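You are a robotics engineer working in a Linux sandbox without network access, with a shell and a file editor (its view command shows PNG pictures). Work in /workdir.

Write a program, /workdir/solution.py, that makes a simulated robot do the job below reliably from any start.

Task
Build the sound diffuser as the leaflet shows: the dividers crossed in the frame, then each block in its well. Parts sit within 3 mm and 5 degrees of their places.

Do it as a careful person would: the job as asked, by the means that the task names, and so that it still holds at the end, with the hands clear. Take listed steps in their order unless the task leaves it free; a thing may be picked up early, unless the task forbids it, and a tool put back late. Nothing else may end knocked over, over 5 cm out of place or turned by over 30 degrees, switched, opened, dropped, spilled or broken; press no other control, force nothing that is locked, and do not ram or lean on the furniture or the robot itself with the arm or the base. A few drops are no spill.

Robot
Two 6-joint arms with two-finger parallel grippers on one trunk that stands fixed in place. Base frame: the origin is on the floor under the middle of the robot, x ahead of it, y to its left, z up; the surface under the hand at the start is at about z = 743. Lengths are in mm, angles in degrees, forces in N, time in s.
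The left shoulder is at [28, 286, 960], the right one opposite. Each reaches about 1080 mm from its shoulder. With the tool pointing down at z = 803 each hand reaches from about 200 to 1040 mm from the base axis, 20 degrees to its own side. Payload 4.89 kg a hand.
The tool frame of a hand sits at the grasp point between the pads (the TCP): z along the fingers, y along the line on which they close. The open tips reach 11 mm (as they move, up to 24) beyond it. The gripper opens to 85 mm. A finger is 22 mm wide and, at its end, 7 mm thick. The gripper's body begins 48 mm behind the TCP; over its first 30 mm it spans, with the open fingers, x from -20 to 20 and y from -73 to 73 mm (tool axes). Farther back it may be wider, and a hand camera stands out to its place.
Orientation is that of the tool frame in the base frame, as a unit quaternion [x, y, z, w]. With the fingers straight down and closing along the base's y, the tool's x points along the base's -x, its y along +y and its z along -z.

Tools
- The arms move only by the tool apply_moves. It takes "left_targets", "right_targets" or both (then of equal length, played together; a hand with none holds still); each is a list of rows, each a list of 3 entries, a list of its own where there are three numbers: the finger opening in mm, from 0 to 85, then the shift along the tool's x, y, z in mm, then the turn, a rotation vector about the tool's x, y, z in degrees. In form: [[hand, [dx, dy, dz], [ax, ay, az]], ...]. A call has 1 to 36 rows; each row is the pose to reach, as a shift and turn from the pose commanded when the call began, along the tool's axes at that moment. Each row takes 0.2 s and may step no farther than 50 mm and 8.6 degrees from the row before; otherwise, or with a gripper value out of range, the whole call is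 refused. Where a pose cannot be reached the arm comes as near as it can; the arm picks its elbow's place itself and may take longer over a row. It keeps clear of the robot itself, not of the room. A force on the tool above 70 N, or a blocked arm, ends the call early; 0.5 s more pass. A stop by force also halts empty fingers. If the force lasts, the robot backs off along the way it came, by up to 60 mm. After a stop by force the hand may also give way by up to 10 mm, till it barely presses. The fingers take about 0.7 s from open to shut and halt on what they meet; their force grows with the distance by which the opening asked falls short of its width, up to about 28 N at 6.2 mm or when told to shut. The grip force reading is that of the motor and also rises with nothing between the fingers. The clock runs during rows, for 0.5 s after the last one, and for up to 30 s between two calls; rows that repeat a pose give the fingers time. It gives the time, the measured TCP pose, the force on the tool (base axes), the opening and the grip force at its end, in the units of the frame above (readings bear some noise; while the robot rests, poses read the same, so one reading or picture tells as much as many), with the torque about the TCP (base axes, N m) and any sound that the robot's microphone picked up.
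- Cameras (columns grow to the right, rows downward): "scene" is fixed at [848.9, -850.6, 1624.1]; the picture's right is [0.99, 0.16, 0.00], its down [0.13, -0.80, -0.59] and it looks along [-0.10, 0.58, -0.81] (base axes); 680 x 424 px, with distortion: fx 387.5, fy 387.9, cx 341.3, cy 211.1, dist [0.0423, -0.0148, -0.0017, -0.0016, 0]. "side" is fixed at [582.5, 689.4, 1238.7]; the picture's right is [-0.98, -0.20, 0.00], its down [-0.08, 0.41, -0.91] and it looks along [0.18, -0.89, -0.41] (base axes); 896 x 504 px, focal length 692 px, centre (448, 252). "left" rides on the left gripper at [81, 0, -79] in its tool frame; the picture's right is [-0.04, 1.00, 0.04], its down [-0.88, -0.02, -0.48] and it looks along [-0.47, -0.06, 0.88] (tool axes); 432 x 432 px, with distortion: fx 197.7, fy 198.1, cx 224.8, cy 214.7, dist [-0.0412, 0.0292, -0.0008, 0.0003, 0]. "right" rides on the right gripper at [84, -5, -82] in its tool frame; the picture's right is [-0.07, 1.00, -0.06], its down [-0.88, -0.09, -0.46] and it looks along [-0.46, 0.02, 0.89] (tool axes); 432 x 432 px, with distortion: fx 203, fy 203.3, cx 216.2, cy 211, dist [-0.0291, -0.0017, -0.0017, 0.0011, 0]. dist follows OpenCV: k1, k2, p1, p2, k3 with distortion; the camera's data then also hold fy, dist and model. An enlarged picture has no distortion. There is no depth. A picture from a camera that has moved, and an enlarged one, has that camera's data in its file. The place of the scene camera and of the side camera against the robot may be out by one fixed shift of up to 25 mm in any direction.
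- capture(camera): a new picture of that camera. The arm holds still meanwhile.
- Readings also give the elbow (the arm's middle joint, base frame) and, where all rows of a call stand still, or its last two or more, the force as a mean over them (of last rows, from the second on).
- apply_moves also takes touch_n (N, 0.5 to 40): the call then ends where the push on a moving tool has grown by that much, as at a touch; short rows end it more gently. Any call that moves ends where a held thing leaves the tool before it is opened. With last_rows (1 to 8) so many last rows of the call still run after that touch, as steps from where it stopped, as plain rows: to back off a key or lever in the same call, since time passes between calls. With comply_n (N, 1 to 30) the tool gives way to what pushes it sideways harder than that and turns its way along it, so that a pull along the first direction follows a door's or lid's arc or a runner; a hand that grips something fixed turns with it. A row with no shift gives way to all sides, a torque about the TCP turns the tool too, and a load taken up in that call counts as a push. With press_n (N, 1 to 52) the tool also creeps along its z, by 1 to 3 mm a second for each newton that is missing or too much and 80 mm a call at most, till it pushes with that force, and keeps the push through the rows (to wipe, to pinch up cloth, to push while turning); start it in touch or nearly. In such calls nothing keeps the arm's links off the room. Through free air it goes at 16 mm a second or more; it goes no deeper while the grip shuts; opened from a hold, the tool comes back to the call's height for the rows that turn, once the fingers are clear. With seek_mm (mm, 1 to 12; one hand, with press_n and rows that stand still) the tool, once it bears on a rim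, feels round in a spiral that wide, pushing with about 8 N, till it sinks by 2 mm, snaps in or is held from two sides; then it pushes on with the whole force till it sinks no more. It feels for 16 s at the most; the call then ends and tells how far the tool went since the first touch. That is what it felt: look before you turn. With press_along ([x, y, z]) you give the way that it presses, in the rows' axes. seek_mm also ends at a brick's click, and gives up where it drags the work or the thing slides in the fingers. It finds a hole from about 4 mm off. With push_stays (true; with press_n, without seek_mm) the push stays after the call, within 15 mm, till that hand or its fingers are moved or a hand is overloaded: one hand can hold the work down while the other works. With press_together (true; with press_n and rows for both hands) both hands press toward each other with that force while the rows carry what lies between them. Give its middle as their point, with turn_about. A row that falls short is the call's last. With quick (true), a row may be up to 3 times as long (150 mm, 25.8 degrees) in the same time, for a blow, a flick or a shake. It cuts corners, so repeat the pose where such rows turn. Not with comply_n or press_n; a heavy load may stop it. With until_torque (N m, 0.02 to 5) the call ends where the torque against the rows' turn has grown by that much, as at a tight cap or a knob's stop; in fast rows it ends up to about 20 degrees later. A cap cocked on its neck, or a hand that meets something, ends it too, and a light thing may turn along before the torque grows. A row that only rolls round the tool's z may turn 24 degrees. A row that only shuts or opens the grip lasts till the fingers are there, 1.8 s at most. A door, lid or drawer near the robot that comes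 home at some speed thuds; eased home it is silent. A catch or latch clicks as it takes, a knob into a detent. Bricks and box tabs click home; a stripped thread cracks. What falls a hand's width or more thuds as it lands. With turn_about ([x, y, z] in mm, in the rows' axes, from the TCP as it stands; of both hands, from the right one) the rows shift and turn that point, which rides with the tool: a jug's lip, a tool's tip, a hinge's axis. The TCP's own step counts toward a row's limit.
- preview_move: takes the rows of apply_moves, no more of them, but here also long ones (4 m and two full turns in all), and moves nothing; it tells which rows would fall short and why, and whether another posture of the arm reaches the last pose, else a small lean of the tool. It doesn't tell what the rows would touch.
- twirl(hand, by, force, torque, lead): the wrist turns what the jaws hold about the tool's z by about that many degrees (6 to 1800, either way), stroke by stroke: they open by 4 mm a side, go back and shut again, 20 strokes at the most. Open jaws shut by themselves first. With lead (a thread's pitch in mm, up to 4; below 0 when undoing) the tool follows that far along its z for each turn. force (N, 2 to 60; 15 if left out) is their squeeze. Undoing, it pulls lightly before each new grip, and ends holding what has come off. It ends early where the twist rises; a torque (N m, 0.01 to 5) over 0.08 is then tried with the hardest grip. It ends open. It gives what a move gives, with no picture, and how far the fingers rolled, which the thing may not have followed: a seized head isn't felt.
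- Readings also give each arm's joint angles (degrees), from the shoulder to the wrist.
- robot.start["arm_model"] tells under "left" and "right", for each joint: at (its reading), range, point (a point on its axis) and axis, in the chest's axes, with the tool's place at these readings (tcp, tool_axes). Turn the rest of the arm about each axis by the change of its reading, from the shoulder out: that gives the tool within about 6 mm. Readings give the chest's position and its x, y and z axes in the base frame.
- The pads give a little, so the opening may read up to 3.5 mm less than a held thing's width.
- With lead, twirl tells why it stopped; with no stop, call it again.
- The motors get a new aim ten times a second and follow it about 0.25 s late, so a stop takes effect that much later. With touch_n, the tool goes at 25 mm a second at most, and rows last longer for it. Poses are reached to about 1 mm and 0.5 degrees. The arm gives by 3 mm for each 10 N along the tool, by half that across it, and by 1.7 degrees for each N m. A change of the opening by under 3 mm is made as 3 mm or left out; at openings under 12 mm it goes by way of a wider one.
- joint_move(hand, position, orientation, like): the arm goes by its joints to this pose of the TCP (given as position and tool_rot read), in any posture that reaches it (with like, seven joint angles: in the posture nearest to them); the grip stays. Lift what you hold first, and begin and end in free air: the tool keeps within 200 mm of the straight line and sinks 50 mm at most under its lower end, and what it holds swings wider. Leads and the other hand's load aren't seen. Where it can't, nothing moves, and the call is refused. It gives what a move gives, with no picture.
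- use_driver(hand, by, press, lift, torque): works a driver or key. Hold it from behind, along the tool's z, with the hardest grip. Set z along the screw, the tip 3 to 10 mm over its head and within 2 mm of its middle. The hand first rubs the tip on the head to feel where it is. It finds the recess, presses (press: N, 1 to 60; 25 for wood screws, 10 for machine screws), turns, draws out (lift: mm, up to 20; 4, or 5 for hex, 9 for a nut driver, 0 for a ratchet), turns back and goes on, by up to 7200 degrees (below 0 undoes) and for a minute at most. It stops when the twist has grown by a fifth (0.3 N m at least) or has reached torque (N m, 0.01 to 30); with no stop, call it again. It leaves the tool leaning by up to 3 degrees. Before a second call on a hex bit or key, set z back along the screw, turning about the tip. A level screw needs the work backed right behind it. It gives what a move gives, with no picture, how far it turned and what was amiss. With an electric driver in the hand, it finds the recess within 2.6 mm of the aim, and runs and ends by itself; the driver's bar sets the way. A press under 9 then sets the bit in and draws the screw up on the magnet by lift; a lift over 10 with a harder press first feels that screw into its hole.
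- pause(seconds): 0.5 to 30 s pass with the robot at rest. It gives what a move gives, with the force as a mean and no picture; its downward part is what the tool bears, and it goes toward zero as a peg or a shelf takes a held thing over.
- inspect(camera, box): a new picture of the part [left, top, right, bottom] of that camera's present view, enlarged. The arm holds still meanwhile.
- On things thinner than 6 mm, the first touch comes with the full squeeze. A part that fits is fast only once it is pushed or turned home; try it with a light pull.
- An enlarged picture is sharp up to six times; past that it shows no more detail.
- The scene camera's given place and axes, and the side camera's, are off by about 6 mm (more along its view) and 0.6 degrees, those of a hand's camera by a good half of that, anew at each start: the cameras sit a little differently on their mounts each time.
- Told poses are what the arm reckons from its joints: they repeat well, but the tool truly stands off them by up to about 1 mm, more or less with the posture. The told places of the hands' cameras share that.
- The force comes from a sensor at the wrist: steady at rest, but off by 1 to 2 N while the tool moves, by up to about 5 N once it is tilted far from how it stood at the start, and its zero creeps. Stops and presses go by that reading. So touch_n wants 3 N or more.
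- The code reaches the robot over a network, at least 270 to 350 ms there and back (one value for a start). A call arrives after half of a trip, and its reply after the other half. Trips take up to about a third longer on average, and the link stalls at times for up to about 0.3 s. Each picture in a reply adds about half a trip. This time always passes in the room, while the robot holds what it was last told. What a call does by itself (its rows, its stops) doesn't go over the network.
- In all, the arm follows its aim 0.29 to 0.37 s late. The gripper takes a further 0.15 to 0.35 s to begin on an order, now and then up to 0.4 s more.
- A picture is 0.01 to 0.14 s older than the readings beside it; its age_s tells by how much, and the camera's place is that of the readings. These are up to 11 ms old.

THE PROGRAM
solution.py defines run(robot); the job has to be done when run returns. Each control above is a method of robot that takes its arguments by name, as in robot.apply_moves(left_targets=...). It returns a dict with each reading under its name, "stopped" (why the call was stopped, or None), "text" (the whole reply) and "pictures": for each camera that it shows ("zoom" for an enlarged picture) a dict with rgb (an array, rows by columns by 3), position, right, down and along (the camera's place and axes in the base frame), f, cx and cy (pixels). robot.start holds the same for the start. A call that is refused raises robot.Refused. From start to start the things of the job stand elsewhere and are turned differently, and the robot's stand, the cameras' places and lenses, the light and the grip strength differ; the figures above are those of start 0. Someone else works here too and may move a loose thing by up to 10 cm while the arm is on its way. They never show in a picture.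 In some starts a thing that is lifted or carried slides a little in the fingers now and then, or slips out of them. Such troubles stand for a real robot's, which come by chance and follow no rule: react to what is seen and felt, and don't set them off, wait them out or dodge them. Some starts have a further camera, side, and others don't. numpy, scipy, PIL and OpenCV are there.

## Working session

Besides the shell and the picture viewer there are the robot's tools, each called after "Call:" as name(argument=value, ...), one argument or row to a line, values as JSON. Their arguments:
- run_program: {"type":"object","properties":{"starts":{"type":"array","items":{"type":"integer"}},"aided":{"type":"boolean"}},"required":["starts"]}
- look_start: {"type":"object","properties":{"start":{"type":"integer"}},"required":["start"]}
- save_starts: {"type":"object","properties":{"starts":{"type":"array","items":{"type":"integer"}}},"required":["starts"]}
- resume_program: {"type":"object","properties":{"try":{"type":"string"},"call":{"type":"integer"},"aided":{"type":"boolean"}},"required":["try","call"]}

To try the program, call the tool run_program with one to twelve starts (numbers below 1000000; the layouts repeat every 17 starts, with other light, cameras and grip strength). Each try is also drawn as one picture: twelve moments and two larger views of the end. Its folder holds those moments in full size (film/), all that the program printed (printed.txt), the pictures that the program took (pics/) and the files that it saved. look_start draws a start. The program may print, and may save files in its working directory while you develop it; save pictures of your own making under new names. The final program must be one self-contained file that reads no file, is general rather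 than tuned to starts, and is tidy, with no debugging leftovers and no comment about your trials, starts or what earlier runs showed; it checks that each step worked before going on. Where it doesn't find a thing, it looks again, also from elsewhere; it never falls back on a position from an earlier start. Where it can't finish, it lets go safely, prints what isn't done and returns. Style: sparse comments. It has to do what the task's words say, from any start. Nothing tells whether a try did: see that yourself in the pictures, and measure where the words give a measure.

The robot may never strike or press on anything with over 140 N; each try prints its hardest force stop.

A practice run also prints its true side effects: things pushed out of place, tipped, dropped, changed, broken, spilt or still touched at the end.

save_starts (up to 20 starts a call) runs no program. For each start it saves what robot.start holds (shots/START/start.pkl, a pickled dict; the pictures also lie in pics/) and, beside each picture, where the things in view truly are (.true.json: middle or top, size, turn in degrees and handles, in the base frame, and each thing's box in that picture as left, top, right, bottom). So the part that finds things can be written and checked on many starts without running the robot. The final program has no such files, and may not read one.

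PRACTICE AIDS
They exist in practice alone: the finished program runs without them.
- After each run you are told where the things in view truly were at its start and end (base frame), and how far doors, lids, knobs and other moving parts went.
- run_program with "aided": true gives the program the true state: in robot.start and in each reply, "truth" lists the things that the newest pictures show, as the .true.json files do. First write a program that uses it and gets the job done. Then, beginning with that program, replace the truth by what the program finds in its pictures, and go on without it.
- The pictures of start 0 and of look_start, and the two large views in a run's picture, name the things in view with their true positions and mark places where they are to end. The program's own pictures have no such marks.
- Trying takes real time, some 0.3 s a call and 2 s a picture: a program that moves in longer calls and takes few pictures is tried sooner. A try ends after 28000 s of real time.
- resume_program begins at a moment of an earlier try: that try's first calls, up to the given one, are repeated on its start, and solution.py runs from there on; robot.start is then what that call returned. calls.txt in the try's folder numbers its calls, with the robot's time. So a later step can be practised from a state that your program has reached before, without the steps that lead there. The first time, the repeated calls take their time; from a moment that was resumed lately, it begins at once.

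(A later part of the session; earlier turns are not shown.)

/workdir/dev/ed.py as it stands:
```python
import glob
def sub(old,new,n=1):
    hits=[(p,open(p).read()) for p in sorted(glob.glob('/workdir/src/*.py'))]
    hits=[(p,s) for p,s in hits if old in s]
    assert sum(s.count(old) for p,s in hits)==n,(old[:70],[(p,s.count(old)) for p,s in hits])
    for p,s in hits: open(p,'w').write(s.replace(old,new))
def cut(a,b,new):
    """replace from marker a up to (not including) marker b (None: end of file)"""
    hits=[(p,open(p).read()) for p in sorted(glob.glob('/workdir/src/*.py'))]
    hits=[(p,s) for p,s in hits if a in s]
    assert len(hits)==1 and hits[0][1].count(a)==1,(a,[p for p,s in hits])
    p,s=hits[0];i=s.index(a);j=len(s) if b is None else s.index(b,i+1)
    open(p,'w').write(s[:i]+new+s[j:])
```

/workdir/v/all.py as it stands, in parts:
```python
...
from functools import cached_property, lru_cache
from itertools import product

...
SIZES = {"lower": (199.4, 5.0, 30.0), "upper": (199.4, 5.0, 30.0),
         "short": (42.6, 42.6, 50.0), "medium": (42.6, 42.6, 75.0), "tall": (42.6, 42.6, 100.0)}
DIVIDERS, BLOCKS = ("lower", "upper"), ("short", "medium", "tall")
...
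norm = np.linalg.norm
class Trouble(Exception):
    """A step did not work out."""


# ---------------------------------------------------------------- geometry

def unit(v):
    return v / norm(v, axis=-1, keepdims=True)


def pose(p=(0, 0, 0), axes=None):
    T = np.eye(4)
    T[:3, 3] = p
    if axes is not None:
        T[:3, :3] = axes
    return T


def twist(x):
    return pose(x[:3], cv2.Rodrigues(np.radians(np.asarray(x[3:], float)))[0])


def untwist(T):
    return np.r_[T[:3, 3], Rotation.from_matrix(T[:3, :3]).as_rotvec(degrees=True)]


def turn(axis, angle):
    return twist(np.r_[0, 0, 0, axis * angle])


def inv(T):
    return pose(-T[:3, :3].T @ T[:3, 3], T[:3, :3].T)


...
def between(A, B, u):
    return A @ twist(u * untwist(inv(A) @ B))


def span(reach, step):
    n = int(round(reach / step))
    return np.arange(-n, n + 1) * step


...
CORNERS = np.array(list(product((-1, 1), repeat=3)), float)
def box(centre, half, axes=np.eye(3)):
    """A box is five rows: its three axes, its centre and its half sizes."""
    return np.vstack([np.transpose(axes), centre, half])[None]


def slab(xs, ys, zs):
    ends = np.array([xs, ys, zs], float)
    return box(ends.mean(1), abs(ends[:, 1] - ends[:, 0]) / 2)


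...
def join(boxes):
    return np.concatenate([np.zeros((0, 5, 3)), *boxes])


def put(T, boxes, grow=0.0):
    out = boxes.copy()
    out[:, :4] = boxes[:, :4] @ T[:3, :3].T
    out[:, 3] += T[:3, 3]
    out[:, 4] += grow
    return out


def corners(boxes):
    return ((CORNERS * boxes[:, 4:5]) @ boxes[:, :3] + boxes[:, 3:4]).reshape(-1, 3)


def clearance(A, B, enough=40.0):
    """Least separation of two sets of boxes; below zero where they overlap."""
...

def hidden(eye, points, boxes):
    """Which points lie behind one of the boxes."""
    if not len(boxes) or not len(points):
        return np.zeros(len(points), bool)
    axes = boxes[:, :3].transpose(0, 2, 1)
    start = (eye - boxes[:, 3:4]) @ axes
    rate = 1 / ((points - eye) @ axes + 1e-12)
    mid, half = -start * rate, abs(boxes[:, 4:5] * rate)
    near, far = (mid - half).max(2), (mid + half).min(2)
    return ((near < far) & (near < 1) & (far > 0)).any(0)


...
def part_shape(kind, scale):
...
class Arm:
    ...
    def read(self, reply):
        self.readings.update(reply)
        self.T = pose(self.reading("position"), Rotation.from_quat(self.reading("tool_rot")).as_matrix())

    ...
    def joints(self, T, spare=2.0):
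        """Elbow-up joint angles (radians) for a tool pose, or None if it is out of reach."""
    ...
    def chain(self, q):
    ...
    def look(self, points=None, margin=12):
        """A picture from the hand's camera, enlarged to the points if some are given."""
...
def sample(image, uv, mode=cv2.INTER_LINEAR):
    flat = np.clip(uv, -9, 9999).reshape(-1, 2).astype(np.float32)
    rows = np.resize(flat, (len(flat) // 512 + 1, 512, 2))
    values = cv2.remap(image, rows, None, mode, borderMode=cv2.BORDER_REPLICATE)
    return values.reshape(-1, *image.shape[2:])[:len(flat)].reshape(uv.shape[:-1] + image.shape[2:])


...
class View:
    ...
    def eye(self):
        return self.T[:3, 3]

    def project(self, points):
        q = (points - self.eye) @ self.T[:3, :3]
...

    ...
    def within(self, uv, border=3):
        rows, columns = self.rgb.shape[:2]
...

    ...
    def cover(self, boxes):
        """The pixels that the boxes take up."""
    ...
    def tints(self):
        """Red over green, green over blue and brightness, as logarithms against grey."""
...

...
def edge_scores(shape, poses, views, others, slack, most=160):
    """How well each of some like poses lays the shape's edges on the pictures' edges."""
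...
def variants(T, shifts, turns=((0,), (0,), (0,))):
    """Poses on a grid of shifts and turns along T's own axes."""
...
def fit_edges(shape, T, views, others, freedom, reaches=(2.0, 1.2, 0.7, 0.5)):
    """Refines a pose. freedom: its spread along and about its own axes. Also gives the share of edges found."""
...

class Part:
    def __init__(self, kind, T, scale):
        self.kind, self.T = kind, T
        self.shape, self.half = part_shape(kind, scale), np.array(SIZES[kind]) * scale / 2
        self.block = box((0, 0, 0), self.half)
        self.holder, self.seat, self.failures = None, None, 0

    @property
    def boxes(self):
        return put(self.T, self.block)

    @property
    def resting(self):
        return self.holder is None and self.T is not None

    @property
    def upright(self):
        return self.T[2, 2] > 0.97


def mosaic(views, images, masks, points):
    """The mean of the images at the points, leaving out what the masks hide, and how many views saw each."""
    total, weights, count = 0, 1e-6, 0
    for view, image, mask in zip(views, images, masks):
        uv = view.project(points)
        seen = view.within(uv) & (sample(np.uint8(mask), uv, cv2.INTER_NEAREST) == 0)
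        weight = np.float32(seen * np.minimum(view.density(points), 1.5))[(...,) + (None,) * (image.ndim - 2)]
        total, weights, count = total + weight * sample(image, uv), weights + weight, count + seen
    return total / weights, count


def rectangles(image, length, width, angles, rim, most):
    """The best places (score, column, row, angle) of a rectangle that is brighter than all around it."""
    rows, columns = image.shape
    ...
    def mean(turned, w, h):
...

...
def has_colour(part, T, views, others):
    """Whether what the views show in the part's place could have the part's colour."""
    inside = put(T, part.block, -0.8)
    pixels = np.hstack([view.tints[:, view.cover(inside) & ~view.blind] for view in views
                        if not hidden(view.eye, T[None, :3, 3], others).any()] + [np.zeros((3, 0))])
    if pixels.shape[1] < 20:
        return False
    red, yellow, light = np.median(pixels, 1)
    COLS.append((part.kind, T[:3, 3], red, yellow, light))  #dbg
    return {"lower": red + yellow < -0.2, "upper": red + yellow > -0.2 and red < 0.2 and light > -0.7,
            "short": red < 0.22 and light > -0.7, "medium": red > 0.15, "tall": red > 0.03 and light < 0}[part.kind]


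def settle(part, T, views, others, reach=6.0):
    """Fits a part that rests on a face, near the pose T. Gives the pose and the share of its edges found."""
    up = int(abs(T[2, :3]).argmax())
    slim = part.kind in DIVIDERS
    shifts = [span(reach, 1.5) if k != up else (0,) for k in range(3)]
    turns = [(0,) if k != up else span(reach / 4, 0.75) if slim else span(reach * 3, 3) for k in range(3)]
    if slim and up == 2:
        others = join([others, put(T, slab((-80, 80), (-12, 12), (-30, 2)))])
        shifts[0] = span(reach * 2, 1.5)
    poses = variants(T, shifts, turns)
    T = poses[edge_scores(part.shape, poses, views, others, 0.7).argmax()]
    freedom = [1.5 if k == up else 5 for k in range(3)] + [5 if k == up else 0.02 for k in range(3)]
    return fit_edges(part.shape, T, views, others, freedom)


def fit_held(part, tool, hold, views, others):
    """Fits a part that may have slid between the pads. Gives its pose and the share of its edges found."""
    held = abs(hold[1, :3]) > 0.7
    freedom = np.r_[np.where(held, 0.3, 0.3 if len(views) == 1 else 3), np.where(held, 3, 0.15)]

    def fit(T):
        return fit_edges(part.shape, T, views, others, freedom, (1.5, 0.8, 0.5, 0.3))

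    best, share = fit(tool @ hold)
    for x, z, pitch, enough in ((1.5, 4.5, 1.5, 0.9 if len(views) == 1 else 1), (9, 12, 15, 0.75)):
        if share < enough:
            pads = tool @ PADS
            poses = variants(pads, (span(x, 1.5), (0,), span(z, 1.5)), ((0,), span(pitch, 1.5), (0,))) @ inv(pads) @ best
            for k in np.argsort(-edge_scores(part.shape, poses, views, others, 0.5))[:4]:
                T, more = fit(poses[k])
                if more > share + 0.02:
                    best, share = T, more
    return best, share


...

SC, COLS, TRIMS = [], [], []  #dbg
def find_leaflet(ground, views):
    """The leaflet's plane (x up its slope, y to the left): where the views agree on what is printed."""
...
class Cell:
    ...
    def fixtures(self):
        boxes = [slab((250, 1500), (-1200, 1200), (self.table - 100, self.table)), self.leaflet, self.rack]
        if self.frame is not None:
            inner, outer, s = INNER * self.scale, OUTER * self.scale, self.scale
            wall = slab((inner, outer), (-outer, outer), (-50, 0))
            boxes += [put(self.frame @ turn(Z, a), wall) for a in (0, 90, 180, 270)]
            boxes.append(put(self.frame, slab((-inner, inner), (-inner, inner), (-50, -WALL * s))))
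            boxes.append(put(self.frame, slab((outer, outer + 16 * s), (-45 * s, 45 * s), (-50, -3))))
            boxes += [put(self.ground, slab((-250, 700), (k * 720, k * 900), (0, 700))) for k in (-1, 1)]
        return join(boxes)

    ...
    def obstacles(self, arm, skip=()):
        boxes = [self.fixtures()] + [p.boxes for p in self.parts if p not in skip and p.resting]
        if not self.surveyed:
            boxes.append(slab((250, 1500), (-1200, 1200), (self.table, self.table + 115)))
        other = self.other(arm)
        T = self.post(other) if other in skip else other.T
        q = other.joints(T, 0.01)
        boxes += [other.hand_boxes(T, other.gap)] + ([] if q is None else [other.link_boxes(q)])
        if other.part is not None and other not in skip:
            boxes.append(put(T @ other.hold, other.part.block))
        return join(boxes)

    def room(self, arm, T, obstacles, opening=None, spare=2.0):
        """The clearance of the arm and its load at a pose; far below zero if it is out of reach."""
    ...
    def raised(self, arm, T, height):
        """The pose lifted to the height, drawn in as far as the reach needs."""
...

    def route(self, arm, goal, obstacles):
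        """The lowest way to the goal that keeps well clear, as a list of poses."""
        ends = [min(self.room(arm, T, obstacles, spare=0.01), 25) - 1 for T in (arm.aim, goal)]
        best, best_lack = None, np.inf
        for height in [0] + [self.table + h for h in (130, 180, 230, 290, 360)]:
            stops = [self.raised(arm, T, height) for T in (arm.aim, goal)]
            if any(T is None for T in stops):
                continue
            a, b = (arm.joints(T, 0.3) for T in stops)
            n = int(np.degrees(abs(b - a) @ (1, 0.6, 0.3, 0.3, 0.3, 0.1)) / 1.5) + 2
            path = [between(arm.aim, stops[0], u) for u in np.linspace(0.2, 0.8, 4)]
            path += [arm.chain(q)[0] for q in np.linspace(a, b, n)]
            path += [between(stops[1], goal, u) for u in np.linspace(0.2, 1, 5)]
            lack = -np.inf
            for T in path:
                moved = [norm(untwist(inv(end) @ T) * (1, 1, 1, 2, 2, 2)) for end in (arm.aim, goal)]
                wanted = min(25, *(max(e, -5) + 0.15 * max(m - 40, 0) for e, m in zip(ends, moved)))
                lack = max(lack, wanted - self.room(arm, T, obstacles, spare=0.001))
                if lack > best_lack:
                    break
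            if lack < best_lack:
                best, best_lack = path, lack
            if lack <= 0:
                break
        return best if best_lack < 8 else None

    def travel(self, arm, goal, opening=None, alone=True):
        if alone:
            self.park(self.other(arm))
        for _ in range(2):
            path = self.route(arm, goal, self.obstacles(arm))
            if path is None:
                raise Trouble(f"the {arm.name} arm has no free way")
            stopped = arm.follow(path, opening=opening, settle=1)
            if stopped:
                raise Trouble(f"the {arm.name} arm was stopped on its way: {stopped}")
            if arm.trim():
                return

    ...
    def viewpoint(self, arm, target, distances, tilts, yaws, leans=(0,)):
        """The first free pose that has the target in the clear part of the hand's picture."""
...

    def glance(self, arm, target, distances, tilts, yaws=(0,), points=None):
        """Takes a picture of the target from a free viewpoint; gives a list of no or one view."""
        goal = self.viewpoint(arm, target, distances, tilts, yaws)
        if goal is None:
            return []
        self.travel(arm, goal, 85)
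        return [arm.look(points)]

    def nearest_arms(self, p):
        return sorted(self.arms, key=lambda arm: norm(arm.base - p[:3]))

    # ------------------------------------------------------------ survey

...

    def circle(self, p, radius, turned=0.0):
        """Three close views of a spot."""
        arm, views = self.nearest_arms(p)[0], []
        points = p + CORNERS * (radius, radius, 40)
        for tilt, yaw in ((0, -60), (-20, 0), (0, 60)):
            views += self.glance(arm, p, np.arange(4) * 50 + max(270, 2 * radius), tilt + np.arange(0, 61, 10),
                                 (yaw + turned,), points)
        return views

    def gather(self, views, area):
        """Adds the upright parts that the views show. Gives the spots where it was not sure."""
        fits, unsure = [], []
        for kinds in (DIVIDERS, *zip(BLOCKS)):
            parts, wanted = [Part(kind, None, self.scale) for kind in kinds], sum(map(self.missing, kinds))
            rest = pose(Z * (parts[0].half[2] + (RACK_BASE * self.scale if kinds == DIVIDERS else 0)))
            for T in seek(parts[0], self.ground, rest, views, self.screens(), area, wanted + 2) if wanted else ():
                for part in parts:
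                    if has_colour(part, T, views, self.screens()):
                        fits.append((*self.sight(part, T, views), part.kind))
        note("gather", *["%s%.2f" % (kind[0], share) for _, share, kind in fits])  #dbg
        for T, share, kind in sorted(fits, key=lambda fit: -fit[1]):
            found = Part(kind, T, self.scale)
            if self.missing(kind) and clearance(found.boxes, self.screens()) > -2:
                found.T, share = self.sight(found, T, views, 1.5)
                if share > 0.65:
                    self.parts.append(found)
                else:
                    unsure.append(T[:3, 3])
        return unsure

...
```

```bash
cd /workdir && cp -r src src_v1 && cat > /tmp/e1.py <<'E'
exec(open('/workdir/dev/ed.py').read())
# ---- parts
cut('class Part:','def mosaic(','''class Part:
    """A divider or block. While it is lost it has no pose, only the pose that it last had."""

    def __init__(self, kind, T, scale):
        self.kind, self.T, self.last = kind, T, T
        self.shape, self.half = part_shape(kind, scale), np.array(SIZES[kind]) * scale / 2
        self.block = box((0, 0, 0), self.half)
        self.holder, self.seat, self.failures = None, None, 0

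    @property
    def boxes(self):
        return put(self.T, self.block)

    @property
    def resting(self):
        return self.holder is None and self.T is not None

    @property
    def loose(self):
        return self.resting and self.seat is None

    def width(self, hold):
        return 2 * self.half[abs(hold[1, :3]).argmax()]

    def lose(self):
        if self.holder is not None:
            self.holder.part = None
        if self.T is not None:
            self.last = self.T
        self.T, self.holder, self.seat = None, None, None


''')
cut('def settle(','def fit_held(','''def settle(part, T, views, others, reach=6.0):
    """Fits a resting part near the pose T. Gives the pose and the share of its edges found."""
    up = int(abs(T[2, :3]).argmax())
    slim, level = part.kind in DIVIDERS, abs(T[2, up]) > 0.9999
    shifts = [span(reach, 1.5) if k != up else (0,) for k in range(3)]
    turns = [(0,) if k != up else span(reach / 4, 0.75) if slim else span(reach * 3, 3) for k in range(3)]
    if slim and T[2, 2] > 0.9999:
        others = join([others, put(T, slab((-80, 80), (-12, 12), (-30, 2)))])
        shifts[0] = span(reach * 2, 1.5)
    freedom = [1.5 if k == up else 5 for k in range(3)] + [5 if k == up else 0.02 if level else 1 for k in range(3)]
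    stayed = fit_edges(part.shape, T, views, others, freedom)
    if stayed[1] > 0.85:
        return stayed
    poses = variants(T, shifts, turns)
    moved = fit_edges(part.shape, poses[edge_scores(part.shape, poses, views, others, 0.7).argmax()], views, others, freedom)
    return moved if moved[1] > stayed[1] + 0.01 else stayed


''')
sub('SC, COLS, TRIMS = [], [], []  #dbg\n','''def space_lines(views, middle, radius, known):
    """Straight edges (pairs of ends, best first) above a spot that the views agree on and nothing known explains."""
    heights = middle[2] + np.arange(-3, 150, 1.5)
    along = np.linspace(0.1, 0.9, 7)[:, None]
    detector, found = cv2.createLineSegmentDetector(quant=1.0), []
    for view in views:
        segments = detector.detect(np.uint8(255 * np.sqrt(view.rgb @ (0.2, 0.3, 0.5) / 255)))[0]
        for segment in [] if segments is None else segments.reshape(-1, 2, 2):
            rays = view.rays(segment)
            if norm(segment[0] - segment[1]) < 20 or rays[:, 2].max() > -0.2:
                continue
            ends = view.eye + rays[:, None] * ((heights - view.eye[2]) / rays[:, 2:])[..., None]
            if norm((ends.mean(0) - middle)[:, :2], axis=1).min() > radius or sample(np.uint8(view.blind), segment).all():
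                continue
            steep = 2 * norm(ends[0, 0] - ends[1, 0])
            i, j = np.nonzero(abs(heights - heights[:, None]) < min(steep, 90))
            scores = []
            for other in views:
                if other is not view:
                    a, b = np.float32(other.project(ends))
                    t = unit(b[j] - a[i] + 1e-6)
                    uv = a[i, None] + np.float32(along) * (b[j] - a[i])[:, None]
                    field = np.einsum("ijk,ij->ik", sample(other.grain, uv), other.within(uv)) / len(along)
                    scores.append(field[:, 0] * (t[:, 1] ** 2 - t[:, 0] ** 2) - 2 * field[:, 1] * t[:, 0] * t[:, 1])
            score = np.sqrt(np.maximum(scores, 0)).mean(0)
            k = score.argmax()
            line = np.array([ends[0, i[k]], ends[1, j[k]]])
            if score[k] > 0.25 and inside(line[0] + along * (line[1] - line[0]), known, 2.5).mean() < 0.6:
                found.append((score[k] ** 2 * norm(segment[0] - segment[1]), line))
    return [line for _, line in sorted(found, key=lambda each: -each[0])]


def seek_tumbled(part, lines, known, most):
    """Poses of any attitude that lay the part's edges on many of the lines and keep it out of what is known."""
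    cloud = np.float32(np.vstack([np.linspace(a, b, int(norm(b - a) / 8) + 2) for a, b in lines[:80]]))
    rolls = np.array([turn(X, angle) for angle in range(0, 360, 6)])
    found = []
    for (a, b), k, sign in product(lines[:20], (0,) if part.kind in DIVIDERS else (0, 2), (1, -1)):
        slack = part.half[k] - norm(b - a) / 2
        if slack > -5:
            x = sign * unit(b - a)
            y = unit(np.cross(Z + 0.01 * X, x))
            edge = pose(part.half * (np.arange(3) != k), np.roll(np.eye(3), k, 0))
            slides = variants(pose((a + b) / 2, np.c_[x, y, np.cross(x, y)]), (span(max(slack, 0), 4), (0,), (0,)))
            poses = np.float32((slides[:, None] @ rolls @ inv(edge)).reshape(-1, 4, 4))
            near = cloud[norm(cloud - (a + b) / 2, axis=1) < 2 * norm(part.half)]
            q = abs((near - poses[:, None, :3, 3]) @ poses[:, :3, :3]) - np.float32(part.half)
            lowest = np.minimum(np.minimum(q[..., 0], q[..., 1]), np.minimum(q[..., 2], 0))
            support = np.exp((lowest ** 2 - np.einsum("ijk,ijk->ij", q, q)) / 8).sum(1)
            free = (n for n in np.argsort(-support)[:60] if clearance(put(poses[n], part.block), known) > -4)
            found += [(support[n], twist(untwist(poses[n]))) for n in islice(free, 1)]
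    poses = []
    for _, T in sorted(found, key=lambda each: -each[0]):
        if not any(inside(corners(put(T, part.block)), put(other, part.block), 4).all() for other in poses):
            poses.append(T)
    return poses[:most]


def fit_tumbled(part, T, views, others):
    """Fits a part of any attitude near the pose T. Gives the pose and the share of its edges found."""
    fits = []
    for flip in (0, 180) if part.kind in DIVIDERS else (0,):
        rough = fit_edges(part.shape, T @ turn(X, flip), views, others, [5] * 6, (3, 2, 1.2))[0]
        shifts = [span(0.5 * half, 1.5) if half == part.half.max() else (0,) for half in part.half]
        poses = variants(rough, shifts)
        rough = poses[edge_scores(part.shape, poses, views, others, 0.5, 400).argmax()]
        fits.append(fit_edges(part.shape, rough, views, others, [5] * 6))
    return max(fits, key=lambda fit: fit[1])


SC, COLS, TRIMS = [], [], []  #dbg
''')
sub('from itertools import product','from itertools import islice, product')
sub('def hidden(eye','''def inside(points, boxes, margin):
    """Which points lie in one of the boxes or within the margin of it."""
    q = (points - boxes[:, 3:4]) @ boxes[:, :3].transpose(0, 2, 1)
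    return (abs(q) < boxes[:, 4:5] + margin).all(2).any(0)


def hidden(eye''')
sub('''    inside = put(T, part.block, -0.8)
    pixels = np.hstack([view.tints[:, view.cover(inside)''','''    core = put(T, part.block, -0.8)
    pixels = np.hstack([view.tints[:, view.cover(core)''')
# ---- cell
sub('''            boxes += [put(self.ground, slab((-250, 700), (k * 720, k * 900), (0, 700))) for k in (-1, 1)]
''','''            boxes += [put(self.ground, slab((x, 700), (k * 720, k * 900), (0, 700))) for k, x in ((-1, -250), (1, 100))]
''')
sub('''        if not self.surveyed:
''','''        boxes += [box((*p.last[:2, 3], self.table), (170, 170, 125)) for p in self.parts if p.T is None]
        if not self.surveyed:
''')
cut('    def route(','    def travel(','''    def route(self, arm, goal, obstacles):
        """The lowest way to the goal that keeps well clear, also of where loose parts might have been moved to."""
        ends = [min(self.room(arm, T, obstacles, spare=0.01), 25) - 1 for T in (arm.aim, goal)]
        far = norm((goal - arm.aim)[:2, 3]) > 60
        doubtful = join(box(p.T[:3, 3], (110, 110, p.half[2])) for p in self.parts if far and p.loose and p.kind in BLOCKS)
        bulges = [(0, 0), (10, 0), (-10, 0), (0, -10), (20, 0), (-20, 0), (20, -12), (-20, -12), (32, -5), (-32, -5), (0, -25)]
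        best, best_lack = None, 8.0
        for bulge, height in product(bulges, [0] + [self.table + h for h in (130, 165, 200, 240, 290, 360)]):
            stops = [self.raised(arm, T, height) for T in (arm.aim, goal)]
            if any(T is None for T in stops) or 0 < height < min(arm.aim[2, 3], goal[2, 3]):
                continue
            a, b = (arm.joints(T, 0.3) for T in stops)
            aside = np.radians([*bulge, 0, 0, 0, 0])
            n = int(np.degrees((abs(b - a) + abs(aside)) @ (1, 0.6, 0.3, 0.3, 0.3, 0.1)) / 1.5) + 2
            cruise = [arm.chain(a + u * (b - a) + 4 * u * (1 - u) * aside)[0] for u in np.linspace(0, 1, n)]
            path = [between(arm.aim, stops[0], u) for u in np.linspace(0.2, 0.8, 4)] + cruise
            path += [between(stops[1], goal, u) for u in np.linspace(0.2, 1, 5)]
            lack = 3.0 * any(self.room(arm, T, doubtful, spare=0.001) < 8 for T in cruise[::2])
            for T in path[::5] + path:
                if lack >= best_lack:
                    break
                moved = [norm(untwist(inv(end) @ T) * (1, 1, 1, 2, 2, 2)) for end in (arm.aim, goal)]
                wanted = min(25, *(max(e, -5) + 0.15 * max(m - 40, 0) for e, m in zip(ends, moved)))
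                lack = max(lack, wanted - self.room(arm, T, obstacles, spare=0.001))
            if lack < best_lack:
                best, best_lack = path, lack
            if lack <= 0:
                break
        return best

''')
cut('    def glance(','    def nearest_arms(','''    def glance(self, arm, target, distances, tilts, yaws=(0,), points=None):
        """Takes a picture of the target from a free viewpoint; gives a list of no or one view."""
        goal = self.viewpoint(arm, target, distances, tilts, yaws)
        if goal is None:
            return []
        try:
            self.travel(arm, goal, 85)
        except NoWay:
            return []
        return [arm.look(points)]

''')
sub('raise Trouble(f"the {arm.name} arm has no free way")','raise NoWay(f"the {arm.name} arm has no free way")')
sub('''    """A step did not work out."""
''','''    """A step did not work out."""


class NoWay(Trouble):
    """No free way leads to a pose."""
''')
cut('    def circle(','    def gather(','''    def circle(self, p, radius, turned=0.0, count=3):
        """Close views of a spot from several sides."""
        views, points = [], p + CORNERS * (radius, radius, 40)
        sides = ((0, -60), (-20, 0), (0, 60), (22, 45), (22, -45), (30, 0), (10, -100), (10, 100))
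        for arm, (tilt, yaw) in product(self.nearest_arms(p), sides):
            if len(views) < count and arm.part is None:
                views += self.glance(arm, p, np.arange(4) * 50 + max(270, 2 * radius), tilt + np.arange(0, 61, 10),
                                     (yaw + turned,), points)
        return views

''')
E
python3 /tmp/e1.py
```

```text
(no output)
```

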